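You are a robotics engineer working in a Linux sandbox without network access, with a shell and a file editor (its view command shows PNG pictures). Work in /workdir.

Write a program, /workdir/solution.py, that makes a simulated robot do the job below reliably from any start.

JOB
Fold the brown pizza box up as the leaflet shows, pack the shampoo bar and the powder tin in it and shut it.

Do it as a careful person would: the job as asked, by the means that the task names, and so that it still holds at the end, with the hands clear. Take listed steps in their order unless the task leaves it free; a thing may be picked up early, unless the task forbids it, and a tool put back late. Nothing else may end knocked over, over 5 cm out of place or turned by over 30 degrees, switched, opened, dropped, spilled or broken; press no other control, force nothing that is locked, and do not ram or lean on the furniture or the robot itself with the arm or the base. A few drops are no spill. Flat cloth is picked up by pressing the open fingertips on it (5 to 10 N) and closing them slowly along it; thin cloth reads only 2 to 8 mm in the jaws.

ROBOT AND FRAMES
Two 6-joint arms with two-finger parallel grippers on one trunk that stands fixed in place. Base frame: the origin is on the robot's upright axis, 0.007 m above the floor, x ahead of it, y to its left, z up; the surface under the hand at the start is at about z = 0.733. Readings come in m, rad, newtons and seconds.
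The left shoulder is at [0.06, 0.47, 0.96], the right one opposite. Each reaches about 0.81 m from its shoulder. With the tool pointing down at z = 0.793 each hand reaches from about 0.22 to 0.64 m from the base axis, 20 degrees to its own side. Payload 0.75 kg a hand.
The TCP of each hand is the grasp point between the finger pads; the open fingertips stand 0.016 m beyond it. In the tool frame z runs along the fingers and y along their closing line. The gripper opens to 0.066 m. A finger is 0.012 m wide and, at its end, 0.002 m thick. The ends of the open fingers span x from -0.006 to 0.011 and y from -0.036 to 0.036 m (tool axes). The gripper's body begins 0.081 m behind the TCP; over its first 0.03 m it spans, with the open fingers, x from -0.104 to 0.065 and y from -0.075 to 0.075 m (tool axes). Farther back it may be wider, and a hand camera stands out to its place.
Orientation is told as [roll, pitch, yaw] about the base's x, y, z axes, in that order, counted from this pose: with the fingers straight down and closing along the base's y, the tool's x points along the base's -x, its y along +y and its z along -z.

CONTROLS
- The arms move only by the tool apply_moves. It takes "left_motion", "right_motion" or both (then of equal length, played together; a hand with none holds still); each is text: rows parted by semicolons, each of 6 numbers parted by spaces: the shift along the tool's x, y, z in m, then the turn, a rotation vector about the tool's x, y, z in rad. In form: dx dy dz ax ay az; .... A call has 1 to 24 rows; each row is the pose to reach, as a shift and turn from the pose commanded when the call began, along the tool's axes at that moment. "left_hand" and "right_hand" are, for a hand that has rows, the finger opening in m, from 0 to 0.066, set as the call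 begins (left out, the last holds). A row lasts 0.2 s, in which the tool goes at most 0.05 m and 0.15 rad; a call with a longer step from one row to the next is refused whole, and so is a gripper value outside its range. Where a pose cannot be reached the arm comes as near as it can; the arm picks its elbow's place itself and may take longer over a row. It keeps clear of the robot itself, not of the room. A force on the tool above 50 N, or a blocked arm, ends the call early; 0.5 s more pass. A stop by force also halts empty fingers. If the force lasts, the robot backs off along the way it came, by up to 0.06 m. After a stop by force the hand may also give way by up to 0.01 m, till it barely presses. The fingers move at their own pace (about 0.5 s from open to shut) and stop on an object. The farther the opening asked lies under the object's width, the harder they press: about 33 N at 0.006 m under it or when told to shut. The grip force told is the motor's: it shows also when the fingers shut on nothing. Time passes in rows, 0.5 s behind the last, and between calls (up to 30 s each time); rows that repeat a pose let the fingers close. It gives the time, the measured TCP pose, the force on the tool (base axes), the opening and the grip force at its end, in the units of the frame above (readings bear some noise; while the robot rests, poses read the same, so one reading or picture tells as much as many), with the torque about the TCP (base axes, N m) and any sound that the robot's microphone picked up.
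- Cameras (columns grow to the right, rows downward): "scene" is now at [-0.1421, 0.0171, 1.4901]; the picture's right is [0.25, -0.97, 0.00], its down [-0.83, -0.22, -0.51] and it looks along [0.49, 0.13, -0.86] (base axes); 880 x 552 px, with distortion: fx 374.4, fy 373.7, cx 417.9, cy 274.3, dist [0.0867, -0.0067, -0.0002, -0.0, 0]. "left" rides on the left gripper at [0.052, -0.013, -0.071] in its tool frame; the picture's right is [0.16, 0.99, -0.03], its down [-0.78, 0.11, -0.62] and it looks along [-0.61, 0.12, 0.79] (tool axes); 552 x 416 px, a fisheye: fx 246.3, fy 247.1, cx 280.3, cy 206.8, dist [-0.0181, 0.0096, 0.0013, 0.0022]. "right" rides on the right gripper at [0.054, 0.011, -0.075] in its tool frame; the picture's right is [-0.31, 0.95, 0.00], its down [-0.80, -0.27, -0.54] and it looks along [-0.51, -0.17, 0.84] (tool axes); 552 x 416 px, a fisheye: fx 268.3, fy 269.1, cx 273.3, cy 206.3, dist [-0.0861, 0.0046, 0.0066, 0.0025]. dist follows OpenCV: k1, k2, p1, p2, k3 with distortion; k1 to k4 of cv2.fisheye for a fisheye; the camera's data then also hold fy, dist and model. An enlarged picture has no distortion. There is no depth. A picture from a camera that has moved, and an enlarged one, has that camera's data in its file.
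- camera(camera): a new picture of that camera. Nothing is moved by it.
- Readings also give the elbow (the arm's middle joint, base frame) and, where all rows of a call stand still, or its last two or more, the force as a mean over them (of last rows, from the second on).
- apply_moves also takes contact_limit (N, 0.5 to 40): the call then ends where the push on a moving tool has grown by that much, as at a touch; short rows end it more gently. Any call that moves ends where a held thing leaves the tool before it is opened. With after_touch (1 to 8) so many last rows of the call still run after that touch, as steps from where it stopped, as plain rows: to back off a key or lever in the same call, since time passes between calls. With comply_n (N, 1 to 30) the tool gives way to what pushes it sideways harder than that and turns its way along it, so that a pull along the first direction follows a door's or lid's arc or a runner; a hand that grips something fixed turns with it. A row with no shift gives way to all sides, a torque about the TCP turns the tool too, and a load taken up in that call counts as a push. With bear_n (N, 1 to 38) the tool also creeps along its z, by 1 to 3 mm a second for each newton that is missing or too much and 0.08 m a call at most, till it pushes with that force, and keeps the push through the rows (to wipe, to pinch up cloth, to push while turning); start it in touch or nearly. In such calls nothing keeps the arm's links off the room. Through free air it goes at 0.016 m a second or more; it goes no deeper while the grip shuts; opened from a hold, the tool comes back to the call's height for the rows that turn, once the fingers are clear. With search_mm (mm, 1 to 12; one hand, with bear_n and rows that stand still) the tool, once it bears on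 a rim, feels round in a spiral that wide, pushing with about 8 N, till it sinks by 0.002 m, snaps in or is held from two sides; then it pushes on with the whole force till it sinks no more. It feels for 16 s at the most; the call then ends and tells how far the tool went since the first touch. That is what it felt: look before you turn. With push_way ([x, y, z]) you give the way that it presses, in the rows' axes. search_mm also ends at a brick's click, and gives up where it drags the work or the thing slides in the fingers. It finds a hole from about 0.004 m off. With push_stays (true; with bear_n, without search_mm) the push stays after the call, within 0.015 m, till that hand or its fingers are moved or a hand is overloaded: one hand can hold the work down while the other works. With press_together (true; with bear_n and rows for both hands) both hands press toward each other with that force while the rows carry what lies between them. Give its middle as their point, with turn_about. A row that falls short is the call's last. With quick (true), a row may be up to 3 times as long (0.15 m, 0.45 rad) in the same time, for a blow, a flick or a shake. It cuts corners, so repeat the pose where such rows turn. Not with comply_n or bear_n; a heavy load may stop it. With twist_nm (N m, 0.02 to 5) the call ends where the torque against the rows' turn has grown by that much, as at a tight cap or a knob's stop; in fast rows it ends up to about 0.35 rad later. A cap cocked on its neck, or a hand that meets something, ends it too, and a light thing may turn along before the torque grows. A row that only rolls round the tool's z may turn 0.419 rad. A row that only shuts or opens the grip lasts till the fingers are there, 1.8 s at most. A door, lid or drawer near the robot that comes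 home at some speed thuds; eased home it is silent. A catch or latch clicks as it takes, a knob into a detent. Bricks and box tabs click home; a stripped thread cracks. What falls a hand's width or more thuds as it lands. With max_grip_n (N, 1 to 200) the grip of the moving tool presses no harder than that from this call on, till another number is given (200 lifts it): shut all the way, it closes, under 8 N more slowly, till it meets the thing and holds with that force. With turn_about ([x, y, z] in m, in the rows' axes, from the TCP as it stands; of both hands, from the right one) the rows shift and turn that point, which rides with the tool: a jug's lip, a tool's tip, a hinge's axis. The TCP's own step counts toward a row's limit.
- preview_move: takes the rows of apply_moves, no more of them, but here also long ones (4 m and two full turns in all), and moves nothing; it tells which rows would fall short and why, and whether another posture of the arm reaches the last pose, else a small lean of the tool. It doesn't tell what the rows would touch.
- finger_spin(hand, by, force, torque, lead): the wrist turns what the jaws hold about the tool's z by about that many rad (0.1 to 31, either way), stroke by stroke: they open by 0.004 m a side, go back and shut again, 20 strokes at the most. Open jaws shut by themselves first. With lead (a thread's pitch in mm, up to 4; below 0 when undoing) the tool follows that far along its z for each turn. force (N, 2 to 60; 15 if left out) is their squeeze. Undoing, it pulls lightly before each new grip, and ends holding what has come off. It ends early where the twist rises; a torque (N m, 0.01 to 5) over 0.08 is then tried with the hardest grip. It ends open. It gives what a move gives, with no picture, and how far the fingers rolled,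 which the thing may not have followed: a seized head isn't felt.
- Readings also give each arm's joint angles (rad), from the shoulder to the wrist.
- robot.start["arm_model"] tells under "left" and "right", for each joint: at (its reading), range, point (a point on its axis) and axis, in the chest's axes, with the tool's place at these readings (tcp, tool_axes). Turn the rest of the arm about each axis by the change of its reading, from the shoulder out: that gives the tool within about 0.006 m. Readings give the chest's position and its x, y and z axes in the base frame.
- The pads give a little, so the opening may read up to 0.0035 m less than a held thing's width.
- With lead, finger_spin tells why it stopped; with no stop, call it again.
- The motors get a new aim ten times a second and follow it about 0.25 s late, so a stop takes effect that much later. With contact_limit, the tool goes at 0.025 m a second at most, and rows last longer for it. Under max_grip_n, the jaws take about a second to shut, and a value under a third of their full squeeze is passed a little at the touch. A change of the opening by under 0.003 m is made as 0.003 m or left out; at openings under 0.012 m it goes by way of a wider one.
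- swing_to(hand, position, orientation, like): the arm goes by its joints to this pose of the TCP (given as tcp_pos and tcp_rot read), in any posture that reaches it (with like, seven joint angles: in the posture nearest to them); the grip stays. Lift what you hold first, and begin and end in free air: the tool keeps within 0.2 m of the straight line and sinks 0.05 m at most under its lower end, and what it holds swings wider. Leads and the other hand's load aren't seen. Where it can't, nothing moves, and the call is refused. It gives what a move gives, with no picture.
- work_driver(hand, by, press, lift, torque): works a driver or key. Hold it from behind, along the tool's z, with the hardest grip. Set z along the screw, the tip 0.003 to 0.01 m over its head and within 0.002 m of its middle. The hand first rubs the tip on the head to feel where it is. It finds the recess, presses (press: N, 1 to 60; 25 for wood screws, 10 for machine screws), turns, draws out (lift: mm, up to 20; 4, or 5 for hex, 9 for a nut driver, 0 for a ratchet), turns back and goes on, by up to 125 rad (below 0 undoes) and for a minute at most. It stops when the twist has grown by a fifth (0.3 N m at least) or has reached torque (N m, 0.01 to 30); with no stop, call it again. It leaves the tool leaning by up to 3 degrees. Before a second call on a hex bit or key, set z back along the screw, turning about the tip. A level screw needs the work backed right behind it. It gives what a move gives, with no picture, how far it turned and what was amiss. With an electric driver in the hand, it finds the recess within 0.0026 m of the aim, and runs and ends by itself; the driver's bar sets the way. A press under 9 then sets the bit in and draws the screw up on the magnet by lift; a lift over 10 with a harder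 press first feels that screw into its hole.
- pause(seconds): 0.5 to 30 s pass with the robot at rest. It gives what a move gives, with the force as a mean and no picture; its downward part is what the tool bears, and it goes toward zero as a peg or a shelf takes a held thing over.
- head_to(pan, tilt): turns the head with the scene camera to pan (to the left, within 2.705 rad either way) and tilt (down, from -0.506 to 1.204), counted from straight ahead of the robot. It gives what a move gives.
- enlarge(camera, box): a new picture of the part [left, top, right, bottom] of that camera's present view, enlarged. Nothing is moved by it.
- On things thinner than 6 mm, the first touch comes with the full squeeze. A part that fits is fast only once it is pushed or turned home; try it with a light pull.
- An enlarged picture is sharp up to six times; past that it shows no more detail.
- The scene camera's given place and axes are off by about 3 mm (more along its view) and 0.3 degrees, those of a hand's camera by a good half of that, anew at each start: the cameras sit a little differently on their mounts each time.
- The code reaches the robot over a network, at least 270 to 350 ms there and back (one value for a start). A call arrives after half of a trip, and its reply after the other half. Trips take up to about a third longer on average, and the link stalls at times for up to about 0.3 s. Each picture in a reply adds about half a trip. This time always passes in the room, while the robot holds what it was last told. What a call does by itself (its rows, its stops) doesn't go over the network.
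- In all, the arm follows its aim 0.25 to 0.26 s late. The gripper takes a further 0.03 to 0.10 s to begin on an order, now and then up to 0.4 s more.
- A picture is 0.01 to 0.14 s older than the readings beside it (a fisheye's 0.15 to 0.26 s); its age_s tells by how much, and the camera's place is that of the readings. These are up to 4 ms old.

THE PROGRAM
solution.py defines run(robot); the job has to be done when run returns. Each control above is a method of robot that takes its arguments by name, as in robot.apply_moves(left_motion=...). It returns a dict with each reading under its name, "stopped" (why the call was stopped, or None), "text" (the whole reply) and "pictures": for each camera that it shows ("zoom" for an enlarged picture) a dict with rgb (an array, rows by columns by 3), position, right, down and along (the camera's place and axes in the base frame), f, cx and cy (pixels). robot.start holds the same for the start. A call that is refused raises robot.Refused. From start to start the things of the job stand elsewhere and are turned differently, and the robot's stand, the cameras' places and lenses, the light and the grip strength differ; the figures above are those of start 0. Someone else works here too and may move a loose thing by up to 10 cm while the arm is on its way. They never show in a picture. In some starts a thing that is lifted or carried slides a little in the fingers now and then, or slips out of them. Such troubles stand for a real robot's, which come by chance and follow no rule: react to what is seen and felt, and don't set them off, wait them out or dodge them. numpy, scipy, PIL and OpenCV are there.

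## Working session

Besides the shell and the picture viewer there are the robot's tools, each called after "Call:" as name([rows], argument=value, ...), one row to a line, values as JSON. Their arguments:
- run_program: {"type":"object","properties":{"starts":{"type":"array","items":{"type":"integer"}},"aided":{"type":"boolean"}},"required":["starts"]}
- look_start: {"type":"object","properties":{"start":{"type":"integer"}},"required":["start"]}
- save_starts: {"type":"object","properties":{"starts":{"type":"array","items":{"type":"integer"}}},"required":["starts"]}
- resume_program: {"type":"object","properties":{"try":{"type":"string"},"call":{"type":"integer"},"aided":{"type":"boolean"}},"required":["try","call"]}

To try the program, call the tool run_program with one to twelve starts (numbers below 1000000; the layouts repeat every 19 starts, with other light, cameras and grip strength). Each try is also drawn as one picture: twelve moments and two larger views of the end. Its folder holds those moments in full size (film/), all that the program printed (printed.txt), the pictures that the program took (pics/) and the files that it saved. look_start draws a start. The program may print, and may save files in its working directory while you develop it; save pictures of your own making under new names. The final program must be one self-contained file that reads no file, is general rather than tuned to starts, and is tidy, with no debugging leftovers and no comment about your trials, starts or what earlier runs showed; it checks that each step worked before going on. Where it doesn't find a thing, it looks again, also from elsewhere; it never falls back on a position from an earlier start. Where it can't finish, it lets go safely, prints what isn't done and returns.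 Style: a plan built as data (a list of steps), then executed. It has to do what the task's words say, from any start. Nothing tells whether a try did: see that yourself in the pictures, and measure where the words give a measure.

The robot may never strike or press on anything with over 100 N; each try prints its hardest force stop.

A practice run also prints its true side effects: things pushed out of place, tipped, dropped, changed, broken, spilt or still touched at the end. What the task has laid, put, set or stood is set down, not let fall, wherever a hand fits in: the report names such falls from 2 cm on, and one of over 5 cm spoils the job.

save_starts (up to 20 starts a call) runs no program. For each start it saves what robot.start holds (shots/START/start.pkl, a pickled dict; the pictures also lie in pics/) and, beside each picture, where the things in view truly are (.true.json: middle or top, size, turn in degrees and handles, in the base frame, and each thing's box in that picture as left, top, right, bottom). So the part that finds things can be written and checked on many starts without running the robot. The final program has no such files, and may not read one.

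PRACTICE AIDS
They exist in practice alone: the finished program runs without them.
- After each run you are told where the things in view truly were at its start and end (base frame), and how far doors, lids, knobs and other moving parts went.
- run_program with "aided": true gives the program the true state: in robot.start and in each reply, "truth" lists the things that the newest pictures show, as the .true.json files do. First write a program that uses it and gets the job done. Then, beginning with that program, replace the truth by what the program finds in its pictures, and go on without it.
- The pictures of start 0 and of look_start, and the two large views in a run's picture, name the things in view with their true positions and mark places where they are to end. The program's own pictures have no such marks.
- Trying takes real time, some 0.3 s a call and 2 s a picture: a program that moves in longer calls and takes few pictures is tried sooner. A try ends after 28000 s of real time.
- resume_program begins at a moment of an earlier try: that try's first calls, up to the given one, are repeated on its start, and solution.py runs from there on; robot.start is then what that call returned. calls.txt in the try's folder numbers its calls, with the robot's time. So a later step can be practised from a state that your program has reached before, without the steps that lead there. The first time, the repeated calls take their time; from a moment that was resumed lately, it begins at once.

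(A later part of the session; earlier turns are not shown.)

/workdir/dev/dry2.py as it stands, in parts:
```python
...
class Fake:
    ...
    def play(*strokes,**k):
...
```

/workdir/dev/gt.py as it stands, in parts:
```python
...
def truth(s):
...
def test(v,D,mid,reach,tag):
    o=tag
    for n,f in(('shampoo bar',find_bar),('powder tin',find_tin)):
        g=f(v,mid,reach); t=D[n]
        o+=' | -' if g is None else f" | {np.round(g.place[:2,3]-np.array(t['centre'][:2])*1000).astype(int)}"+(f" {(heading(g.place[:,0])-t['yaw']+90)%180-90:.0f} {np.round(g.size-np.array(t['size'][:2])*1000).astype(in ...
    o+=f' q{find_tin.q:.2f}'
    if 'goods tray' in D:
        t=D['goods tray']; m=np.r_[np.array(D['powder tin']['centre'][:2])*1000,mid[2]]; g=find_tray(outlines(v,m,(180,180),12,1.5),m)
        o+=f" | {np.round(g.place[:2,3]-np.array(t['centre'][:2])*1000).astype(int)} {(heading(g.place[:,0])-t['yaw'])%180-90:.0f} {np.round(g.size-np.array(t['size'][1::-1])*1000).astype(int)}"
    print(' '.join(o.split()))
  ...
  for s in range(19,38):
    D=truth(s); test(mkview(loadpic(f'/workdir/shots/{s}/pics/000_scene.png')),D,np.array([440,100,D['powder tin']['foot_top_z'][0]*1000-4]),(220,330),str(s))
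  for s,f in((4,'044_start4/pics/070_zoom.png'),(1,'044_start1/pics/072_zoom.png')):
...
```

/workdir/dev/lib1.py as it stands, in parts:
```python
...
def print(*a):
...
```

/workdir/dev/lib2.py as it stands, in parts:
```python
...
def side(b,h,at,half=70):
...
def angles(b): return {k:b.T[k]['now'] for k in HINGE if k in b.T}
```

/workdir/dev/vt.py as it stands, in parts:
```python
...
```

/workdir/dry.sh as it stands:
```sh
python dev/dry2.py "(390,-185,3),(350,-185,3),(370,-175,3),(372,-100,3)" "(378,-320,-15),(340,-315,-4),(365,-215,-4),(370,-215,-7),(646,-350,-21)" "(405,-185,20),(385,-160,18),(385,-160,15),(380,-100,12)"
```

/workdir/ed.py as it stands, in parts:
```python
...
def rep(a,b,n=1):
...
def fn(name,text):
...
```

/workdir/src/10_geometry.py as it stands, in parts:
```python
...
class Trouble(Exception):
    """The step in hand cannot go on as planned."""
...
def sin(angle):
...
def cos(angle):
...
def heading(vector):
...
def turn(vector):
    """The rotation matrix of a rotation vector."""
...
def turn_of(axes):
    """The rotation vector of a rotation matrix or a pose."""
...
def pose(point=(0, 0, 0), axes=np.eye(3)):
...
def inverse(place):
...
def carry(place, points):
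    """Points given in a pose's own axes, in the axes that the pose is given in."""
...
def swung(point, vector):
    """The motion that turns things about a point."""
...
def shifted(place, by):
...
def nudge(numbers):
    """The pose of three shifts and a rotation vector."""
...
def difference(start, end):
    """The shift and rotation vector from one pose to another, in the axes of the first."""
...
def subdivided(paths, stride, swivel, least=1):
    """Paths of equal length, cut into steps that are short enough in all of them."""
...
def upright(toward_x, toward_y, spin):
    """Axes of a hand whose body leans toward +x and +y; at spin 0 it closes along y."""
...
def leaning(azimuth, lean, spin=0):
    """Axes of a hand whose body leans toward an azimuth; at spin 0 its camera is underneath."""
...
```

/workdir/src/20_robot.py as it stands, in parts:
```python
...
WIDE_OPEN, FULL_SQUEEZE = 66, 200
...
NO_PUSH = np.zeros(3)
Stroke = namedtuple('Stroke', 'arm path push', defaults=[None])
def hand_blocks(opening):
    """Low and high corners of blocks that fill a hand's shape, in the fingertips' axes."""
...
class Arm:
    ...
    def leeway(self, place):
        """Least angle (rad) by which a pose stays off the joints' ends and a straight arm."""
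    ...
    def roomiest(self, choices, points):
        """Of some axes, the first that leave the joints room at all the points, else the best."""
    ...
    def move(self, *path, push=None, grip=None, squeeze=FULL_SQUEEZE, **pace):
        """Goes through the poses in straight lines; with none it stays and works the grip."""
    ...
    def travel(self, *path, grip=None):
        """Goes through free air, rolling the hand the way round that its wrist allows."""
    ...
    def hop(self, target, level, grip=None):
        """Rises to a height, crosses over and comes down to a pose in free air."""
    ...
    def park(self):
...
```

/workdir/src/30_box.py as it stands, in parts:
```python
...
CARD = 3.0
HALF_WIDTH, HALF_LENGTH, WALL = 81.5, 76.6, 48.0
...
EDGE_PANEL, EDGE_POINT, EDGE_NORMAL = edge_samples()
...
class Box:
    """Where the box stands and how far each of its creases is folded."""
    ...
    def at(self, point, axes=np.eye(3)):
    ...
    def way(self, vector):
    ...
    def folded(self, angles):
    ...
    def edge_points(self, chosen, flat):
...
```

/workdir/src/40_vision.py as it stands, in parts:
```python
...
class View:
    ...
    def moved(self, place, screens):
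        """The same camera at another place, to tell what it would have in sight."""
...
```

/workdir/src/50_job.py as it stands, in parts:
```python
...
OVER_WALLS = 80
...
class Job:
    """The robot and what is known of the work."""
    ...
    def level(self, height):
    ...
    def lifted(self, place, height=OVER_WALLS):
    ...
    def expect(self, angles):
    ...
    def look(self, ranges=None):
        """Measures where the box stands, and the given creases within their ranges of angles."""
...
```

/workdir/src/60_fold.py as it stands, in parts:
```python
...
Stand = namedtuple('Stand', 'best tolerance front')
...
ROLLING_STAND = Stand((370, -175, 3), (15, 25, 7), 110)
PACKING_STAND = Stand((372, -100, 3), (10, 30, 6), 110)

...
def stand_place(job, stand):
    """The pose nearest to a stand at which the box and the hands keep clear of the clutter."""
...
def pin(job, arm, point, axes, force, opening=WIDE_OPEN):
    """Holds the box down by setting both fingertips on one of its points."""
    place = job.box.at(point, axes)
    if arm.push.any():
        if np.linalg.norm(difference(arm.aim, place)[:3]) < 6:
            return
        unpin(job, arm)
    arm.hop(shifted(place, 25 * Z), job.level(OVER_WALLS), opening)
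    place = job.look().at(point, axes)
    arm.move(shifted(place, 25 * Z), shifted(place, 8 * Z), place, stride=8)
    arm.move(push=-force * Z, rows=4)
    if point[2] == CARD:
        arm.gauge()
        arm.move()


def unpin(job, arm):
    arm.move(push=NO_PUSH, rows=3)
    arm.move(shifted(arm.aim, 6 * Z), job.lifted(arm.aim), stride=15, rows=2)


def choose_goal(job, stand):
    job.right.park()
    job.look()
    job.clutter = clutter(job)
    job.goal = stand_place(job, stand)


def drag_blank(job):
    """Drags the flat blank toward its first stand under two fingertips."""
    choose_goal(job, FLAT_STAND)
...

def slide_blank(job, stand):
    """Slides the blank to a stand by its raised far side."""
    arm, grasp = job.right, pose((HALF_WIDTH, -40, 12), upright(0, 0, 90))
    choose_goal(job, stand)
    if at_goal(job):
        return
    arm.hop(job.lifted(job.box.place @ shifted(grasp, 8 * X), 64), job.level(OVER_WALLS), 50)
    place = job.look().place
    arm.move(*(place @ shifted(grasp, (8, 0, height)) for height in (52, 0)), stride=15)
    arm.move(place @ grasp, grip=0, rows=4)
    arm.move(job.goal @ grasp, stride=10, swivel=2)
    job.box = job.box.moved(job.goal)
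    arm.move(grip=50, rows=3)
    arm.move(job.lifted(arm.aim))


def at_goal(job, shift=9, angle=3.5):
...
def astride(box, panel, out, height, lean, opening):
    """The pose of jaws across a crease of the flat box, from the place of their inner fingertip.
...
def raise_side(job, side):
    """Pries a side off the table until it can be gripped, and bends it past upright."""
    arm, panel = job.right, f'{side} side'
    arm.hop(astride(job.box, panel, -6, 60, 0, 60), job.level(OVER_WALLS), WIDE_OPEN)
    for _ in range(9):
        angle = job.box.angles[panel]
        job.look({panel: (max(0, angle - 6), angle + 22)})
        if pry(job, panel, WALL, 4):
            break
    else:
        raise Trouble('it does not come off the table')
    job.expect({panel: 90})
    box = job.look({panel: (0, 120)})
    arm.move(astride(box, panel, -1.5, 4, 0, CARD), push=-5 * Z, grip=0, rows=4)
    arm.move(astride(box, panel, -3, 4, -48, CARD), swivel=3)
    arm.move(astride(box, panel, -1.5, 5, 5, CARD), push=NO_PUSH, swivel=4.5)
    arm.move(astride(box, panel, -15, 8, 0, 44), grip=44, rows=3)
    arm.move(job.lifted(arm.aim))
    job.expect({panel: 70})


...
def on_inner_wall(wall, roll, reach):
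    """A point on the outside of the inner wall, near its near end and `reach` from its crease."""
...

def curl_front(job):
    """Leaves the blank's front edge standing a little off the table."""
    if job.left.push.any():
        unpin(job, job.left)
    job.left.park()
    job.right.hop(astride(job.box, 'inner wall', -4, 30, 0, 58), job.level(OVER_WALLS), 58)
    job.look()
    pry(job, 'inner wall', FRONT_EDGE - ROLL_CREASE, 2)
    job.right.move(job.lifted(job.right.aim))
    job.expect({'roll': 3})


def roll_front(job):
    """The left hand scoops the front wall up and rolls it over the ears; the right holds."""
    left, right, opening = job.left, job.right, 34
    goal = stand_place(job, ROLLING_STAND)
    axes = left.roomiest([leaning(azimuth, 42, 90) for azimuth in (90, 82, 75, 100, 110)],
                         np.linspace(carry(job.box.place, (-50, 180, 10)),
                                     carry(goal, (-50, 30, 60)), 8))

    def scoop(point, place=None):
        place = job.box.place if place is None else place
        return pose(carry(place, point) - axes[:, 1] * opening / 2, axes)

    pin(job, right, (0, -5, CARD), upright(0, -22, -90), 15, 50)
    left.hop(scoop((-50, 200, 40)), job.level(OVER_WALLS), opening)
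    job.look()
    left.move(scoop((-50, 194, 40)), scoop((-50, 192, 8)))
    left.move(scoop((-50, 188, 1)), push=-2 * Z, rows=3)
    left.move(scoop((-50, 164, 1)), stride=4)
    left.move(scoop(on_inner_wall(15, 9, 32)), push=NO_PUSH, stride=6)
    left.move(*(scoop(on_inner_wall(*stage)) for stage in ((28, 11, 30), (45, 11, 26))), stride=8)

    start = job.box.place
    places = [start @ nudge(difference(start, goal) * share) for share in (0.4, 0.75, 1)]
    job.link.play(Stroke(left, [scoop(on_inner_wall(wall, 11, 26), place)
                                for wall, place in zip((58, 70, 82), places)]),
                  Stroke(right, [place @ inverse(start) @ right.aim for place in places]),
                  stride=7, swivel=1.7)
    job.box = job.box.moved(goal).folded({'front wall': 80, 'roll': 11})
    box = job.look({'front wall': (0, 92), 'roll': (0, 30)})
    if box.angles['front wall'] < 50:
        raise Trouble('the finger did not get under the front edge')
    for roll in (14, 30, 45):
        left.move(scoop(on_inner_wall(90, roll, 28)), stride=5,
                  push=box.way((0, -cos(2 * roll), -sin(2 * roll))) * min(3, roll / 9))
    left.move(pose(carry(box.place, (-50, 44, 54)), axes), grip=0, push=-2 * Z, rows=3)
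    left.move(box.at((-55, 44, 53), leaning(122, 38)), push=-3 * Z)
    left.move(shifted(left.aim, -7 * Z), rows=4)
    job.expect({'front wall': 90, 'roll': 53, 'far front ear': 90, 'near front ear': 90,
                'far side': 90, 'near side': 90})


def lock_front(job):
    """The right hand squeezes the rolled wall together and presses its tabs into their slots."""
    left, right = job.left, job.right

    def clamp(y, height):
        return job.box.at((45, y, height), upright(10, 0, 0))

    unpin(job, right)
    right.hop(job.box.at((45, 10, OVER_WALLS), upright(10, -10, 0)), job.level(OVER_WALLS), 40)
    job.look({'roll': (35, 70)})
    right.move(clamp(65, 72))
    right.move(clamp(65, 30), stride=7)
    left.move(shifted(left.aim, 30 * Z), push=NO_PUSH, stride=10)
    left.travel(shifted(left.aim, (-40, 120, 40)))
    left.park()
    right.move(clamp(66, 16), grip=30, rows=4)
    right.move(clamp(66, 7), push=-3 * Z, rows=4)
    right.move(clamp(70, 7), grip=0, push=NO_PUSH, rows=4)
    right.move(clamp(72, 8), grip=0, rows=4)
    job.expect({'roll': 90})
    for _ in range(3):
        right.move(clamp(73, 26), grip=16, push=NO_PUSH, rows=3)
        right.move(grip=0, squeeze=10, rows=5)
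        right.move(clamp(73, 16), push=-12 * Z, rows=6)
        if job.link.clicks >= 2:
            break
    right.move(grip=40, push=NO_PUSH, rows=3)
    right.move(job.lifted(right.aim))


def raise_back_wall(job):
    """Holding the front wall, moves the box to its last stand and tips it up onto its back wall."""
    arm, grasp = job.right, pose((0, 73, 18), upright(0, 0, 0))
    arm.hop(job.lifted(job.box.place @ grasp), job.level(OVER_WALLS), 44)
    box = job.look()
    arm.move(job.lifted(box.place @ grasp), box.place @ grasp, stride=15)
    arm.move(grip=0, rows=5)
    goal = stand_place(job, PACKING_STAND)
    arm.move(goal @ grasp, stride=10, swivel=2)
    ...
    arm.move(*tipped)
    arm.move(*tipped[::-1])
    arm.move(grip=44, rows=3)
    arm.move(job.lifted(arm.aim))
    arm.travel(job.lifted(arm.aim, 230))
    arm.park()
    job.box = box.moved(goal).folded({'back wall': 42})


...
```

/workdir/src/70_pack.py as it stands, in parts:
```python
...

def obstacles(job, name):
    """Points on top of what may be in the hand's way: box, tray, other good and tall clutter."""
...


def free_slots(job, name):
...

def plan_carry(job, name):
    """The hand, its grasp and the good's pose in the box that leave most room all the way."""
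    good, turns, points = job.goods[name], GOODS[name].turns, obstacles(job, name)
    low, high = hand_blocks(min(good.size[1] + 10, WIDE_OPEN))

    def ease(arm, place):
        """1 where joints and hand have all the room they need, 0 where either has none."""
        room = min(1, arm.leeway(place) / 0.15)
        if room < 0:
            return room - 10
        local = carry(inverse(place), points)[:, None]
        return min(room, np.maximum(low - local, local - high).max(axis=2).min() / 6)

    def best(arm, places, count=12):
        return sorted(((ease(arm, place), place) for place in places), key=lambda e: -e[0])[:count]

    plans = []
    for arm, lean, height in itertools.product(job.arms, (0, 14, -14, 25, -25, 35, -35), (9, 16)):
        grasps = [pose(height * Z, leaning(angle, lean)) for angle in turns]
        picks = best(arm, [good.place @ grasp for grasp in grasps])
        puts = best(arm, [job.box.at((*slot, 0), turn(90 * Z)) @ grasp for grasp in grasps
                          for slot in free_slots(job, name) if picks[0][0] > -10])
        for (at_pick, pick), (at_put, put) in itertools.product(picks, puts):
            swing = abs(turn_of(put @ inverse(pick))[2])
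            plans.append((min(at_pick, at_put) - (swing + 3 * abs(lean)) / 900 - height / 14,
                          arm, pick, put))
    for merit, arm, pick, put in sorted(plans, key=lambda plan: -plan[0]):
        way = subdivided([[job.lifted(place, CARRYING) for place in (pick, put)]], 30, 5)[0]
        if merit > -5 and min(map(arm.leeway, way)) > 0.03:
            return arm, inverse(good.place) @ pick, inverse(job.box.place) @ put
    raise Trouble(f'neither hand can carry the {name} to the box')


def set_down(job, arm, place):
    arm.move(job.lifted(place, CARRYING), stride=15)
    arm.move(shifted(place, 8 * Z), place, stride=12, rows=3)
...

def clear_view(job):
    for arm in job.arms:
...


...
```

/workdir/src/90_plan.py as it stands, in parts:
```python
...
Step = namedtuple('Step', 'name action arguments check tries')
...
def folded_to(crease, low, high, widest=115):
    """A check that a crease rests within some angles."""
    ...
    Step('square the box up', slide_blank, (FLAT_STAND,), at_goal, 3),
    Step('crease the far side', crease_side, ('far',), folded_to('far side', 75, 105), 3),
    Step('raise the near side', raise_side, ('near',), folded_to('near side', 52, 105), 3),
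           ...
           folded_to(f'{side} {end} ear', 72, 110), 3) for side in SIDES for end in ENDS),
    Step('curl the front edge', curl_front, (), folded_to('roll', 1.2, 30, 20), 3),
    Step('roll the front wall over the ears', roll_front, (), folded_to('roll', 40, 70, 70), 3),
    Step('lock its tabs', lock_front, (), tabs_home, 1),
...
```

```bash
cd /workdir && python - <<'E'
from ed import *
fn('pry','''
def pry(job, panel, lean):
    """Bends a lying side a little further up; tells whether the jaws have shut on its faces.

    One fingertip pins the card just inside the crease while the other bites the free edge and
    rocks upward. The crease keeps some of the bend.
    """
    arm, box, angle = job.right, job.box, job.box.angles[panel]
    bite, force, rock = ((16, 26, 25) if angle < 4 else (12, 16, 45) if angle < 20 else
                         (10, 10, 45) if angle < 30 else (16, 8, 45))
    span = 4 + WALL * cos(angle)
    wide = np.clip(span + 10, 30, WIDE_OPEN)
    arm.move(astride(box, panel, -6, 12, lean, wide), grip=wide, rows=2)
    arm.move(astride(box, panel, -6, CARD, lean, wide), stride=3)
    arm.move(push=-force * Z, rows=3)
    arm.move(astride(box, panel, -6, CARD, lean, span + 2 if angle < 30 else span / 2),
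             grip=0, squeeze=bite, rows=6)
    if arm.opening > max(span - 12, 12):
        span, leans = arm.opening, np.linspace(lean, min(lean, 3) - rock, 24)
        arm.move(*(astride(box, panel, -4, CARD, lean, span) for lean in leans))
        lean = leans[-1] + 9
    if arm.opening < 12 and angle > 20:
        return True
    wide = min(span + 10, WIDE_OPEN)
    if arm.opening < 12:
        arm.move(shifted(arm.aim, 4 * Z), push=NO_PUSH, rows=3)
    arm.move(astride(box, panel, -4, CARD + 1.5, lean, wide), grip=wide, push=NO_PUSH, rows=4)
    arm.move(astride(box, panel, -4, 15, 0, wide), rows=4)
    return False
''')
rep('''    for _ in range(9):
        angle = job.box.angles[panel]
        job.look({panel: (max(0, angle - 6), angle + 22)})
        if pry(job, panel, WALL, 4):
''','''    for lean in 2 * (4, 5.2, 2.8, 6, 2):
        flat = job.look({panel: (0, 110)}).angles[panel] < 4
        if pry(job, panel, lean if flat else 0):
''')
fn('curl_front','')
rep("    Step('curl the front edge', curl_front, (), folded_to('roll', 1.2, 30, 20), 3),\n","")
rep("75, 105), 3","72, 105), 3",2)
fn('slide_blank','''
def take_wall(job, grasp, flare=NO_PUSH):
    """The right hand grips a wall from above, whose top may lean out by twice the flare."""
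    arm, wide = job.right, shifted(grasp, flare)
    arm.hop(job.lifted(job.box.place @ wide, 68), job.level(OVER_WALLS), 50)
    place = job.look().place
    arm.move(job.lifted(place @ wide, 68), place @ wide, stride=15)
    arm.move(place @ grasp, grip=0, rows=5)


def leave_wall(job):
    job.right.move(grip=44, push=NO_PUSH, rows=3)
    job.right.move(job.lifted(job.right.aim))


def slide_blank(job, stand):
    """Slides the blank to a stand by its raised far side."""
    grasp = pose((HALF_WIDTH, -40, 12), upright(0, 0, 90))
    choose_goal(job, stand)
    if not at_goal(job):
        take_wall(job, grasp, 8 * X)
        job.right.move(job.goal @ grasp, stride=10, swivel=2)
        job.box = job.box.moved(job.goal)
        leave_wall(job)
''')
rep("flare=NO_PUSH","flare=(0, 0, 0)")
fn('roll_front','''
def roll_front(job):
    """The right hand tips the blank by its near side; the left gets under the front wall."""
    left, right, opening = job.left, job.right, 34
    grasp = pose((-HALF_WIDTH, -15, 14), upright(0, -22, -90))
    goal = stand_place(job, ROLLING_STAND)
    axes = left.roomiest([leaning(azimuth, 42, 90) for azimuth in (90, 82, 75, 100, 110)],
                         np.linspace(carry(job.box.place, (-50, 180, 10)),
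                                     carry(goal, (-50, 30, 60)), 8))

    def scoop(point, place=None):
        place = job.box.place if place is None else place
        return pose(carry(place, point) - axes[:, 1] * opening / 2, axes)

    unpin(job, left)
    take_wall(job, grasp, -6 * X)
    left.hop(scoop((-50, 200, 40)), job.level(OVER_WALLS), opening)
    start = job.look().place
    held = right.aim
    right.move(shifted(held, 14 * Z), rows=3)
    left.move(scoop((-50, 194, 40)), scoop((-50, 192, 8)))
    left.move(scoop((-50, 188, 1.5)), rows=3)
    left.move(scoop((-50, 164, 1.5)), stride=5)
    job.link.play(Stroke(left, [scoop(on_inner_wall(15, 8, 32))]), Stroke(right, [held], -4 * Z),
                  stride=6)
    left.move(*(scoop(on_inner_wall(*stage)) for stage in ((28, 10, 30), (45, 10, 26))), stride=8)
    places = [start @ nudge(difference(start, goal) * share) for share in (0.4, 0.75, 1)]
    job.link.play(Stroke(left, [scoop(on_inner_wall(wall, 10, 26), place)
                                for wall, place in zip((58, 70, 82), places)]),
                  Stroke(right, [place @ inverse(start) @ held for place in places]),
                  stride=7, swivel=1.7)
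    job.box = job.box.moved(goal).folded({'front wall': 80, 'roll': 10, 'near side': 90})
    box = job.look({'front wall': (0, 92), 'roll': (0, 30)})
    if box.angles['front wall'] < 50:
        raise Trouble('the finger did not get under the front edge')
    for roll in (14, 30, 45):
        left.move(scoop(on_inner_wall(90, roll, 28)), stride=5,
                  push=box.way((0, -cos(2 * roll), -sin(2 * roll))) * min(3, roll / 9))
    left.move(pose(carry(box.place, (-50, 44, 54)), axes), grip=0, push=-2 * Z, rows=3)
    left.move(box.at((-55, 44, 53), leaning(122, 38)), push=-3 * Z)
    left.move(shifted(left.aim, -7 * Z), rows=4)
    job.expect({'front wall': 90, 'roll': 53, 'far front ear': 90, 'near front ear': 90,
                'far side': 90})
''')
rep("    unpin(job, right)\n    right.hop(job.box.at((45","    leave_wall(job)\n    right.hop(job.box.at((45")
rep("""    right.move(grip=40, push=NO_PUSH, rows=3)
    right.move(job.lifted(right.aim))
""","    leave_wall(job)\n")
rep("""    arm.hop(job.lifted(job.box.place @ grasp), job.level(OVER_WALLS), 44)
    box = job.look()
    arm.move(job.lifted(box.place @ grasp), box.place @ grasp, stride=15)
    arm.move(grip=0, rows=5)
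""","    take_wall(job, grasp)\n")
rep("""    arm.move(grip=44, rows=3)
    arm.move(job.lifted(arm.aim))
    arm.travel(job.lifted(arm.aim, 230))
    arm.park()
    job.box = box.moved(goal).folded({'back wall': 42})
""","""    job.box = job.box.moved(goal).folded({'back wall': 42})
    leave_wall(job)
    clear_view(job)
""")
fn('clear_view','')
fn('unpin','''
def unpin(job, arm):
    if arm.push.any():
        arm.move(push=NO_PUSH, rows=3)
        arm.move(shifted(arm.aim, 6 * Z), job.lifted(arm.aim), stride=15, rows=2)


def clear_view(job):
    for arm in job.arms:
        unpin(job, arm)
        if arm.aim[2, 3] < job.level(230):
            arm.travel(job.lifted(arm.aim, 230))
        arm.park()
''')
rep("""    if arm.push.any():
        if np.linalg.norm(difference(arm.aim, place)[:3]) < 6:
            return
        unpin(job, arm)
""","""    if arm.push.any() and np.linalg.norm(difference(arm.aim, place)[:3]) < 6:
        return
    unpin(job, arm)
""")
E
cat dev/dry2.py; cat dev/dry.py
```

```text
exec(open('/workdir/dev/vt.py').read())
# kinematic dry run: python dev/dry2.py "flat x,y,yaw" "roll" "pack" [z]
class Fake:
    class Refused(Exception): pass
    start=pickle.load(open('/workdir/shots/4/start.pkl','rb'))
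    def pause(s,**k): return {}
g=np.stack(np.meshgrid(*[np.linspace(0,1,4)]*3),-1).reshape(-1,3); BODY=np.concatenate([np.array(a)+(np.array(c)-a)*g for a,c in HAND_BODY])
def gap(P,blocks): return np.linalg.norm(np.maximum(0,np.maximum(blocks[0]-P[:,None],P[:,None]-blocks[1])),axis=2).min()
def dry(stands,z=736,easel=None,steps=None):
    job=Job(Fake()); W={a:66 for a in job.arms}; M={}; P={s:pose((x,y,z),turn(a*Z)) for s,(x,y,a) in zip((FLAT_STAND,EAR_STAND,ROLLING_STAND,PACKING_STAND),stands)}; Q={}
    job.box=Box(P[FLAT_STAND]); job.look=lambda *a,**k:job.box; globals()['stand_place']=lambda j,s:P[s]; job.link.clicks=2; globals()['clutter']=lambda j:0
    def low(k,v):
        if v<M.get(k,(999,))[0]:
            f=sys._getframe()
            while f and f.f_code is not step.action.__code__: f=f.f_back
            M[k]=(v,f.f_lineno-f.f_code.co_firstlineno if f else 0)
    def play(*strokes,**k):
        for row in zip(*subdivided([[s.arm.aim,*s.path] for s in strokes],20,6)):
            N={a:a.aim for a in job.arms}; N.update({s.arm:T for s,T in zip(strokes,row)})
            for s in strokes:
                a=s.arm; T=N[a]; B=carry(T,BODY); n=a.name[0]; o=job.arms[a is job.left]
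                low(n+'.reach',606-a.stretch(T)); low(n+'.table',B[:,2].min()-z+5); low(n+'.plate',gap(B,PLATE[1])); low('hands',gap(carry(inverse(N[o]),B),hand_blocks(W[o])))
                if easel is not None:
                    E=carry(inverse(easel),B); low(n+'.easel',np.maximum(abs(E[:,1])-210,E[:,2]*cos(54)-E[:,0]*sin(54)).min())
        Link.play(job.link,*strokes,**k)
    job.link.play=play
    def send(arms,orders,options):
        for a,o in zip(arms,orders):
            for T in o:
                a.command=T; n=a.name[0]; q=a.joints_for(T); low(n+'.sing',np.degrees(q[4])); low(n+'.jump',50-np.degrees(abs(q-Q.get(a,q)).max())); Q[a]=q
                for j in range(6): low(f'{n}.q{j}',np.degrees(min(q[j]-JOINT_LOW[j],JOINT_HIGH[j]-q[j]))*2)
        for a in arms:
            T=a.pose_at(a.joints_for(a.command)+JOINT_SAG-a.lead)@inverse(TCP_TO_TIP); W[a]=options.get(a.name+'_hand',W[a]/1000)*1000; w=W[a]
            if w==0 and 'crease' in step.name: w=40
            if w==0 and 'curl' in step.name: w=48
            if w==0 and 'raise' in step.name and job.n<12: w=52
            job.n+=1; job.link.reply={**job.link.reply,a.name+'_tcp_pos':T[:3,3]/1000,a.name+'_tcp_rot':Rotation.from_matrix(T[:3,:3]@upright(0,0,0)).as_euler('xyz'),a.name+'_gripper_width':w/1000}
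        return len(orders[0])
    job.link.send=send; step=PLAN[0]; job.n=0
    for a in job.arms: a.park()
    for step in PLAN[3:]:
        if 'pack' in step.name: continue
        M.clear(); job.n=0
        try: step.action(job,*step.arguments)
        except Trouble as t: M[str(t)]=(0,0)
        bad=' '.join(f'{k}={round(v)}@{l}' for k,(v,l) in M.items() if v<14)
        if bad: print('  ',step.name,bad)
if __name__=='__main__':
    for a in sys.argv[1:]:
        v=eval(a); print(v); dry(v[:4],easel=pose((*v[4][:2],736),turn(v[4][2]*Z))@pose((-96,0,0)) if len(v)>4 else None)
import sys,builtins,os
sys.path.insert(0,'/workdir'); os.makedirs('/tmp/dry',exist_ok=True)
G={}; exec(open('/workdir/solution.py').read(),G); globals().update({k:v for k,v in G.items() if k not in('print','__builtins__')}); os.chdir('/tmp/dry')
LO=np.array([-3.054,-1.815,.035,-3.054,-1.83,-3.054]);HI=np.array([3.054,1.2217,3.106,3.054,2.199,3.054])
BOX=np.array([[[-33,-78,-112],[33,78,-81]],[[38,-26,-88],[66,26,-60]],[[-104,-22,-150],[-40,22,-105]],[[-33,-40,-200],[33,40,-112]]])/1000
g=np.stack(np.meshgrid(*[np.linspace(0,1,5)]*3),-1).reshape(-1,3); PTS=np.concatenate([a+(c-a)*g for a,c in BOX])
class Fake:
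    def __init__(s):
        st=pickle.loads(STATE); s.c=dict(st['cmd']); s.T=list(st['T'].values()); s.w={h:.066 for h in H}; s.n=0
        if os.environ.get('C'): v=eval(os.environ['C']); st['T']['box']['centre'][:2]=v[:2]; st['T']['box']['yaw']=180+v[2]
        s.pic=pickle.load(open('/workdir/shots/4/start.pkl','rb'))['pictures']; s.start=s.out()
    def out(s):
        r=dict(stopped=None,text='time_s',time_s=s.n,truth=s.T,pictures=dict(s.pic,zoom=s.pic['scene'])); s.n+=1
        for h in H:
            p,R=fk(h,ik(h,*s.c[h])+SAG); r.update({h+'_tcp_pos':p,h+'_tcp_rot':Rot.from_matrix(R@R0).as_euler('xyz'),h+'_contact_force':[0,0,0],h+'_moment':[0,0,0],h+'_gripper_width':s.w[h],h+'_gripper_force':0})
        return r
    def check(s,h):
        p,R=s.c[h]; q=ik(h,p,R); X=PTS@R.T+p; o=s.c[H[h=='left']]; Y=(X-o[0])@o[1]
        m=dict(joint=min((q-LO).min(),(HI-q).min())/10,table=X[:,2].min()-.745,plate=np.maximum(X[:,0]-.175,X[:,2]-.833).min(),hand=min(np.linalg.norm(np.maximum(0,np.maximum(a-Y,Y-c)),axis=1).min() for a,c in BOX))
        bad={k:round(v,3) for k,v in m.items() if v<.012}
        if bad and getattr(s,'said',None)!=s.n: s.said=s.n; print('call',s.n,h,bad,q.round(2))
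    def apply_moves(s,**k):
        for h in H:
            if h+'_hand' in k: s.w[h]=k[h+'_hand']
            if h+'_motion' in k:
                p,R=s.c[h]
                for r in k[h+'_motion'].split(';'):
                    r=np.array(r.split(),float); n=(p+R@r[:3],R@rv(r[3:]))
                    if np.linalg.norm(n[0]-s.c[h][0])>.05 or np.linalg.norm(rlog(n[1].T@s.c[h][1]))>.15: print('call',s.n,'LONG ROW')
                    s.c[h]=n; s.check(h)
        return s.out()
    def swing_to(s,hand,position,orientation,like): s.c[hand]=(np.array(position),Rot.from_euler('xyz',orientation).as_matrix()@R0); s.check(hand); return s.out()
    def __getattr__(s,n):
        if n=='said': raise AttributeError
        return lambda **k:s.out()
run(Fake()); print('dry ok')
```

```bash
cd /workdir && cat > dev/pt.py <<'E'
exec(open('/workdir/dev/gt.py').read().split("if __name__")[0])
class Fake:
    start=pickle.load(open('/workdir/shots/4/start.pkl','rb'))
def one(a):
    s,seed=a; D={**truth(s),**truth(s+19)}; job=Job(Fake()); rng=np.random.default_rng(seed*100+s)
    t=D['goods tray']; z=t['foot_top_z'][0]*1000; tray=Thing(pose((*np.array(t['centre'][:2])*1000,z),turn((t['yaw']+90)*Z)),np.array(t['size'][1::-1])*1000)
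    y=min(-100,rim(tray,0)[:,1].min()-110)
    job.box=Box(pose((372,y,z),turn(3*Z))); job.expect({k:90 for k in job.box.angles if k}); job.expect({'back wall':42,'lid':0,'flap':59})
    for n,k in(('bar','shampoo bar'),('tin','powder tin')):
        t=D[k]; job.goods[n]=Thing(pose((*np.array(t['centre'][:2])*1000+(seed>0)*rng.uniform(-70,70,2),z),turn((t['yaw']+(seed>0)*rng.uniform(0,180))*Z)),np.array(t['size'][:2])*1000 if n=='bar' else np.array([59,59]))
    o=f'{s} y{y:.0f}'
    for n in GOODS:
        P=np.vstack([job.box.edge_points(slice(None),EDGE_POINT),rim(tray,12)+(seed>0)*1000*Z,*(rim(g,24) for k,g in job.goods.items() if k!=n)]); globals()['obstacles']=lambda j,n:P
        t=time.process_time()
        try: arm,grasp,put=plan_carry(job,n)
        except Trouble as e: o+=f' | {n} NO {job.goods[n].place[:2,3].round()} {heading(job.goods[n].place[:,0]):.0f}'; continue
        g=job.goods[n]; lo,hi=hand_blocks(min(g.size[1]+10,66))
        def cl(T): l=carry(inverse(T),P)[:,None]; return f'{arm.leeway(T):.2f}/{np.maximum(lo-l,l-hi).max(2).min():.0f}'
        e=put@inverse(grasp); o+=f' | {arm.name[0]} ln{np.degrees(np.arcsin(-grasp[2,0])):.0f} z{grasp[2,3]:.0f} {cl(g.place@grasp)} {cl(job.box.place@put)} {np.int32(e[:2,3].round())} sw{turn_of(job.box.place@e@inverse(g.place))[2]:.0f}'
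        job.goods[n]=Thing(job.box.place@e,g.size)
    return ' '.join(o.split())+f' {time.process_time()-t:.0f}s'
from multiprocessing import Pool
if sys.argv[1]=='0': print('\n'.join(Pool(2).map(one,[(s,0) for s in range(19)])))
else: print('\n'.join(o for o in Pool(2).map(one,[(s,k) for s in range(19) for k in (1,2)]) if 'NO' in o))
E
export OMP_NUM_THREADS=1 OPENBLAS_NUM_THREADS=1; python dev/pt.py 0; sh dry.sh; python mk.py try=050_start2 first=curl "as=roll the front wall over the ears"
```

```text
0 y-100 | l ln14 z9 0.23/3 0.10/4 [-25 12] sw-88 | l ln35 z9 0.19/2 0.05/6 [ 33 -34] sw15 1s
1 y-208 | bar NO [501. -33.] 137 | r ln-0 z9 0.30/6 0.66/8 [-33 5] sw1 4s
2 y-100 | l ln-14 z9 0.64/3 0.14/2 [-25 12] sw12 | l ln35 z9 0.11/4 0.07/4 [ 33 -34] sw-1 1s
3 y-163 | l ln35 z16 0.38/8 0.01/1 [-25 -6] sw-66 | r ln-0 z9 0.20/4 0.52/8 [33 5] sw-72 2s
4 y-100 | l ln-14 z9 0.50/7 0.15/2 [-25 12] sw20 | l ln35 z9 0.27/5 0.08/4 [ 33 -34] sw-32 1s
5 y-100 | l ln-14 z9 0.50/13 0.14/2 [-25 12] sw-3 | l ln35 z9 0.27/3 0.07/4 [ 33 -34] sw5 1s
6 y-100 | l ln-14 z9 0.48/4 0.14/4 [-25 12] sw17 | l ln35 z9 0.25/5 0.07/5 [ 33 -34] sw-31 1s
7 y-100 | l ln-14 z9 0.37/8 0.13/2 [-25 12] sw-27 | l ln35 z9 0.24/3 0.06/4 [ 33 -34] sw13 1s
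8 y-100 | l ln-35 z9 0.44/0 0.27/1 [-25 -6] sw34 | r ln-25 z9 0.13/4 0.52/7 [ 33 -15] sw-42 2s
9 y-100 | l ln-14 z9 0.68/9 0.14/2 [-25 12] sw73 | l ln35 z9 0.26/7 0.08/3 [ 33 -34] sw8 1s
10 y-100 | l ln-14 z9 0.64/3 0.15/2 [-25 12] sw17 | l ln35 z9 0.42/7 0.08/4 [ 33 -34] sw30 1s
11 y-100 | l ln-14 z9 0.57/11 0.15/2 [-25 12] sw61 | l ln35 z9 0.15/4 0.09/4 [ 33 -34] sw-16 1s
12 y-104 | l ln-14 z9 0.27/7 0.11/4 [-25 12] sw42 | r ln25 z9 0.19/7 0.51/7 [ 33 -15] sw-68 2s
13 y-100 | l ln14 z9 0.59/3 0.10/4 [-25 12] sw12 | l ln35 z9 0.20/4 0.05/5 [ 33 -34] sw5 1s
14 y-100 | l ln14 z9 0.47/0 0.13/2 [-25 12] sw-1 | l ln35 z9 0.10/7 0.09/4 [ 33 -34] sw6 1s
15 y-100 | l ln-14 z9 0.40/11 0.12/4 [-25 12] sw86 | l ln35 z9 0.31/5 0.05/5 [ 33 -34] sw17 1s
16 y-100 | l ln14 z9 0.39/9 0.13/4 [-25 12] sw-82 | l ln35 z9 0.25/4 0.09/5 [ 33 -34] sw-29 1s
17 y-117 | l ln25 z9 0.23/5 0.18/2 [-25 12] sw-33 | r ln35 z9 0.19/7 0.49/7 [ 33 -34] sw-67 1s
18 y-100 | l ln-14 z9 0.71/2 0.13/4 [-25 12] sw110 | l ln35 z9 0.28/3 0.06/2 [ 33 -15] sw-18 1s
((390, -185, 3), (350, -185, 3), (370, -175, 3), (372, -100, 3))
   raise the far side the right hand did not get where it was sent=0@0
   crease the far side the right hand did not get where it was sent=0@0
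   raise the near side r.plate=12@6 it does not come off the table=0@0
   fold the far front ear in the left hand did not get where it was sent=0@0
   fold the far back ear in the left hand did not get where it was sent=0@0
   fold the near front ear in the left hand did not get where it was sent=0@0
   fold the near back ear in l.table=11@17 the left hand did not get where it was sent=0@0
   roll the front wall over the ears r.plate=9@14 l.table=11@15
   lock its tabs hands=13@8
   fold the near wing the left hand did not get where it was sent=0@0
   crease the near wing the left hand did not get where it was sent=0@0
   fold the far wing the left hand did not get where it was sent=0@0
   crease the far wing the left hand did not get where it was sent=0@0
   fold the flap the left hand did not get where it was sent=0@0
   crease the lid the left hand did not get where it was sent=0@0
   shut the lid the left hand did not get where it was sent=0@0
((378, -320, -15), (340, -315, -4), (365, -215, -4), (370, -215, -7), (646, -350, -21))
   raise the far side the right hand did not get where it was sent=0@0
   crease the far side the right hand did not get where it was sent=0@0
   raise the near side r.plate=2@6 it does not come off the table=0@0
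   fold the far front ear in the left hand did not get where it was sent=0@0
   fold the far back ear in l.table=2@17 the left hand did not get where it was sent=0@0
   fold the near front ear in l.table=2@17 l.q1=4@17 the left hand did not get where it was sent=0@0
   fold the near back ear in l.table=-2@17 l.q1=4@17 the left hand did not get where it was sent=0@0
   roll the front wall over the ears r.plate=0@14 l.table=-2@15 l.q1=10@15
   lock its tabs hands=13@8
   fold the near wing l.q1=9@11 the left hand did not get where it was sent=0@0
   crease the near wing l.q1=9@12 the left hand did not get where it was sent=0@0
   fold the far wing l.q1=9@11 the left hand did not get where it was sent=0@0
   crease the far wing l.q1=9@12 the left hand did not get where it was sent=0@0
   fold the flap l.q1=9@11 the left hand did not get where it was sent=0@0
   crease the lid l.q1=9@9 the left hand did not get where it was sent=0@0
   shut the lid l.q1=9@19 the left hand did not get where it was sent=0@0
((405, -185, 20), (385, -160, 18), (385, -160, 15), (380, -100, 12))
   raise the far side the right hand did not get where it was sent=0@0
   crease the far side the right hand did not get where it was sent=0@0
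   raise the near side the right hand did not get where it was sent=0@0
   crease the near side r.q1=13@13 the right hand did not get where it was sent=0@0
   fold the far front ear in the left hand did not get where it was sent=0@0
   fold the far back ear in the left hand did not get where it was sent=0@0
   fold the near front ear in the left hand did not get where it was sent=0@0
   fold the near back ear in the left hand did not get where it was sent=0@0
   lock its tabs hands=13@8
   fold the near wing the left hand did not get where it was sent=0@0
   crease the near wing the left hand did not get where it was sent=0@0
   fold the far wing the left hand did not get where it was sent=0@0
   crease the far wing the left hand did not get where it was sent=0@0
   fold the flap the left hand did not get where it was sent=0@0
   crease the lid the left hand did not get where it was sent=0@0
   shut the lid the left hand did not get where it was sent=0@0
resume at call 364
```

```bash
cd /workdir && python - <<'E'
from ed import *
rep("PACKING_STAND = Stand((372, -100, 3), (10, 30, 6), 110)","PACKING_STAND = Stand((368, -45, 3), (10, 38, 6), 104)")
fn('plan_carry','''
def plan_carry(job, name):
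    """The hand, and its poses at the good and in the box, that leave most room all the way."""
    good, turns, points = job.goods[name], GOODS[name].turns, obstacles(job, name)
    slots = [job.box.at((*slot, 0), turn(90 * Z)) for slot in free_slots(job, name)]
    tilts = [swung((0, -2.8 * angle, 0), angle * X) for angle in (-11, 11)]
    low, high = hand_blocks(min(good.size[1] + 10, WIDE_OPEN))

    def ease(arm, place):
        """1 where joints and hand have all the room they need, 0 where either has none."""
        room = min(1, arm.leeway(place) / 0.2)
        if room < 0:
            return -np.inf
        local = carry(inverse(place), points)[:, None]
        return min(room, np.maximum(low - local, local - high).max(axis=2).min() / 5)

    def best(arm, places):
        rated = [(ease(arm, place) - 3 * abs(place[2, 1]), place) for place in places]
        return sorted(rated, key=lambda entry: -entry[0])[:12]

    plans = []
    for arm, lean, height in itertools.product(job.arms, (0, 14, -14, 25, -25, 35, -35), (9, 16)):
        grasps = [pose(height * Z, leaning(angle, lean)) for angle in turns]
        picks = best(arm, [good.place @ grasp @ tilt
                           for grasp in grasps for tilt in (np.eye(4), *tilts)])
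        puts = best(arm, [slot @ grasp for grasp in grasps for slot in slots if picks[0][0] > -5])
        for (at_pick, pick), (at_put, put) in itertools.product(picks, puts):
            effort = (abs(turn_of(put @ inverse(pick))[2]) + 3 * abs(lean)) / 900 + height / 12
            plans.append((min(at_pick, at_put) - effort, arm, pick, put))
    for merit, arm, pick, put in sorted(plans, key=lambda plan: -plan[0]):
        ends = [job.lifted(place, CARRYING) for place in (pick, put)]
        if merit > -5 and min(map(arm.leeway, subdivided([ends], 30, 5)[0])) > 0.03:
            return arm, inverse(good.place) @ pick, inverse(job.box.place) @ put
    raise Trouble(f'neither hand can carry the {name} to the box')
''')
rep("swung((0, -2.8 * angle, 0), angle * X)","swung((0, 2.8 * angle, 0), angle * X)")
E
sed -i 's/y=min(-100,rim(tray,0)\[:,1\].min()-110)/y=min(-45,rim(tray,0)[:,1].min()-106)/; s/pose((372,y,z)/pose((368,y,z)/; s/e=put@inverse(grasp);/e=pose((*put[:2,3],0),turn(90*Z));/; s/ sw{turn_of(job.box.place@e@inverse(g.place))\[2\]:.0f}/ sw{turn_of(job.box.place@put@inverse(g.place@grasp))[2]:.0f}/; s/+f. {time.process_time()-t:.0f}s.$//' dev/pt.py
sed -i 's/^class Fake:/JOINT_STIFFNESS=JOINT_STIFFNESS*1e6\nclass Fake:/; s/job.look=lambda \*a,\*\*k:job.box;/job.look=lambda r={},**k:(job.expect({n:35 for n in r if "side" in n and job.n>8 and job.box.angles[n]<5}),job.box)[1];/' dev/dry2.py
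export OMP_NUM_THREADS=1 OPENBLAS_NUM_THREADS=1; python dev/pt.py 0; python dev/pt.py 1; sh dry.sh; python mk.py try=050_start2 first=curl "as=roll the front wall over the ears"
```

```text
0 y-45 | l ln14 z9 0.23/3 0.26/4 [-25 -6] sw-88 | l ln25 z9 0.38/4 0.14/6 [ 33 -34] sw90
1 y-204 | r ln-0 z15 0.16/12 0.68/3 [-25 12] sw-44 | r ln-0 z9 0.30/6 0.62/8 [33 5] sw1
2 y-45 | l ln-0 z9 0.62/3 0.14/3 [-25 12] sw12 | l ln25 z9 0.45/7 0.20/7 [ 33 -34] sw14
3 y-159 | r ln-25 z14 0.09/8 0.39/2 [-25 12] sw-70 | r ln-0 z9 0.20/4 0.52/8 [33 5] sw-72
4 y-45 | l ln-0 z9 0.46/7 0.15/3 [-25 12] sw20 | l ln25 z9 0.24/6 0.21/7 [ 33 -34] sw-32
5 y-45 | l ln-0 z9 0.42/16 0.17/3 [-25 12] sw-3 | l ln25 z9 0.41/5 0.20/7 [ 33 -34] sw20
6 y-45 | l ln14 z9 0.49/4 0.16/4 [25 -6] sw17 | l ln14 z9 0.33/11 0.22/5 [-33 5] sw-1
7 y-45 | l ln-0 z9 0.21/11 0.16/3 [-25 12] sw-27 | l ln25 z9 0.40/9 0.19/7 [ 33 -34] sw28
8 y-45 | l ln14 z15 0.38/4 0.27/4 [-25 -6] sw37 | l ln-25 z9 0.64/6 0.17/6 [ 33 -34] sw-42
9 y-45 | l ln-0 z9 0.61/10 0.14/3 [-25 12] sw73 | l ln25 z9 0.23/7 0.21/7 [ 33 -34] sw8
10 y-45 | l ln-0 z9 0.62/7 0.18/3 [-25 12] sw17 | l ln25 z9 0.45/7 0.21/7 [ 33 -34] sw30
11 y-75 | l ln-14 z15 0.64/9 0.27/2 [-25 12] sw58 | l ln-35 z9 0.16/4 0.15/4 [ 33 -34] sw-1
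12 y-100 | l ln-14 z9 0.27/7 0.14/4 [-25 12] sw42 | r ln25 z9 0.19/7 0.52/7 [ 33 -15] sw-68
13 y-45 | l ln-14 z9 0.58/3 0.27/4 [-25 -6] sw12 | l ln-25 z9 0.29/16 0.16/6 [ 33 -34] sw-25
14 y-45 | l ln-0 z15 0.64/9 0.18/3 [-25 12] sw-1 | l ln25 z9 0.28/7 0.22/7 [ 33 -34] sw6
15 y-45 | l ln-0 z9 0.53/13 0.15/4 [-25 12] sw86 | l ln25 z9 0.31/8 0.21/5 [ 33 -15] sw47
16 y-45 | l ln-0 z9 0.64/7 0.18/5 [-25 12] sw98 | l ln25 z9 0.30/6 0.25/6 [ 33 -15] sw-29
17 y-113 | r ln-14 z15 0.19/15 0.55/4 [-25 12] sw-30 | r ln35 z9 0.19/5 0.52/5 [ 33 -15] sw-52
18 y-45 | l ln-0 z15 0.49/10 0.13/4 [-25 12] sw-70 | l ln25 z9 0.23/5 0.19/7 [ 33 -34] sw12

((390, -185, 3), (350, -185, 3), (370, -175, 3), (372, -100, 3))
   fold the near front ear in r.q5=5@25
   roll the front wall over the ears r.plate=9@14
   lock its tabs hands=13@8
   fold the near wing r.q5=11@20
((378, -320, -15), (340, -315, -4), (365, -215, -4), (370, -215, -7), (646, -350, -21))
   raise the near side r.plate=7@6
   fold the near front ear in hands=6@22 r.q5=3@25 l.q1=10@17
   roll the front wall over the ears l.q1=10@13 r.plate=0@14
   lock its tabs hands=13@8
   fold the near wing r.plate=8@16 r.q5=10@20
   crease the near wing r.plate=11@17
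   fold the far wing r.easel=11@14
   crease the far wing r.easel=14@17
   crease the lid r.q5=9@11
   shut the lid l.q1=11@37
((405, -185, 20), (385, -160, 18), (385, -160, 15), (380, -100, 12))
   raise the far side r.sing=12@14
   crease the far side r.sing=13@13
   fold the far front ear in hands=3@27
   fold the near front ear in r.q5=5@18
   lock its tabs hands=13@8
   fold the far wing r.reach=10@14 r.q1=12@14
resume at call 364
```

Call:
resume_program(try="050_start2", call=364, aided=true)

```text
start 2: the program ran to its end; ended at 876 s after 78 calls; force stops 0; side effects: none; picture: runs/051_start2/film.png
truly, at the start (base frame, m): brown pizza box middle [0.41, -0.067, 0.741], turned 177.0 degrees; shampoo bar middle [0.423, 0.24, 0.754], turned 81.0 degrees; brown pizza box inside top [0.41, -0.069, 0.742], turned 177.0 degrees; powder tin middle [0.528, 0.192, 0.752], turned -56.0 degrees; brown pizza box right side middle [0.304, -0.061, 0.741], turned to -0.0 degrees (shut 90.0, open 0.0); brown pizza box right back ear middle [0.299, -0.161, 0.741], turned to 0.0 degrees (shut 90.0, open 0.0); brown pizza box right front ear middle [0.31, 0.041, 0.741], turned to -0.0 degrees (shut 90.0, open 0.0); brown pizza box back wall middle [0.404, -0.168, 0.741], turned to -0.0 degrees (shut 90.0, open 0.0); brown pizza box front wall middle [0.416, 0.034, 0.741], turned to -0.0 degrees (shut 90.0, open 0.0); brown pizza box wall top middle [0.417, 0.061, 0.741], turned to -0.0 degrees (shut 90.0, open 0.0); brown pizza box inner wall middle [0.419, 0.088, 0.741], turned to 0.0 degrees (shut 90.0, open 0.0); brown pizza box left side middle [0.515, -0.073, 0.741], turned to -0.0 degrees (shut 90.0, open 0.0); brown pizza box left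 back ear middle [0.509, -0.173, 0.741], turned to 0.0 degrees (shut 90.0, open 0.0); brown pizza box right lid wing middle [0.303, -0.261, 0.741], turned to 0.0 degrees (shut 90.0, open 0.0); brown pizza box left front ear middle [0.521, 0.029, 0.741], turned to -0.0 degrees (shut 90.0, open 0.0); brown pizza box lid middle [0.399, -0.263, 0.741], turned to 0.0 degrees (shut 90.0, open 0.0)
truly, at the end (base frame, m): brown pizza box middle [0.37, -0.046, 0.741], turned -174.0 degrees; shampoo bar middle [0.423, 0.24, 0.754], turned 81.0 degrees; brown pizza box inside top [0.37, -0.048, 0.742], turned -174.0 degrees; powder tin middle [0.528, 0.192, 0.752], turned -56.0 degrees; brown pizza box lid flap middle [0.395, -0.288, 0.87], turned to 0.0 degrees (shut 90.0, open 0.0); brown pizza box right lid wing middle [0.293, -0.23, 0.814], turned to 0.2 degrees (shut 90.0, open 0.0); brown pizza box lid middle [0.388, -0.218, 0.812], turned to 5.9 degrees (shut 90.0, open 0.0); laundry tub middle [0.564, 0.444, 0.783], turned -90.0 degrees; checked towel middle [0.588, 0.465, 0.766], its own corners [[0.5, 0.453, 0.744], [0.562, 0.376, 0.755], [0.713, 0.522, 0.809], [0.506, 0.431, 0.802]], 18% lying open; brown pizza box left lid wing middle [0.483, -0.21, 0.814], turned to 0.2 degrees (shut 90.0, open 0.0); teal t-shirt middle [0.558, -0.74, 0.775], its own corners (two of the hem, then the upper outer ends) [[0.571, -0.822, 0.745], [0.554, -0.753, 0.745], [0.661, -0.693, 0.744], [0.483, -0.797, 0.744]], the middle of its top edge [0.583, -0.663, 0.749], 19% lying open; goods tray middle [0.478, 0.223, 0.745], turned -106.0 degrees
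truly, parts that move: brown pizza box right side turns from 90 (shut) to 0 (open) degrees: -0 at the start, -0 to 140.9 on the way, 88.9 at the end; brown pizza box right back ear turns from 90 (shut) to 0 (open) degrees: 0 at the start, -12.3 to 153.9 on the way, 83.5 at the end; brown pizza box right front ear turns from 90 (shut) to 0 (open) degrees: -0 at the start, -12.3 to 153.5 on the way, 89.6 at the end; brown pizza box back wall turns from 90 (shut) to 0 (open) degrees: -0 at the start, -1 to 86.9 on the way, 33.2 at the end; brown pizza box front wall turns from 90 (shut) to 0 (open) degrees: -0 at the start, -2.1 to 90.7 on the way, 89.5 at the end; brown pizza box wall top turns from 90 (shut) to 0 (open) degrees: -0 at the start, -0.1 to 97.6 on the way, 81.4 at the end; brown pizza box inner wall turns from 90 (shut) to 0 (open) degrees: 0 at the start, 0 to 106.7 on the way, 97.6 at the end; brown pizza box left side turns from 90 (shut) to 0 (open) degrees: -0 at the start, -0 to 137.5 on the way, 88.9 at the end
Trying to raise the back wall: the work is out of reach of the right hand.
Trying to raise the back wall: the work is out of reach of the right hand.
FAILED raise the back wall
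```

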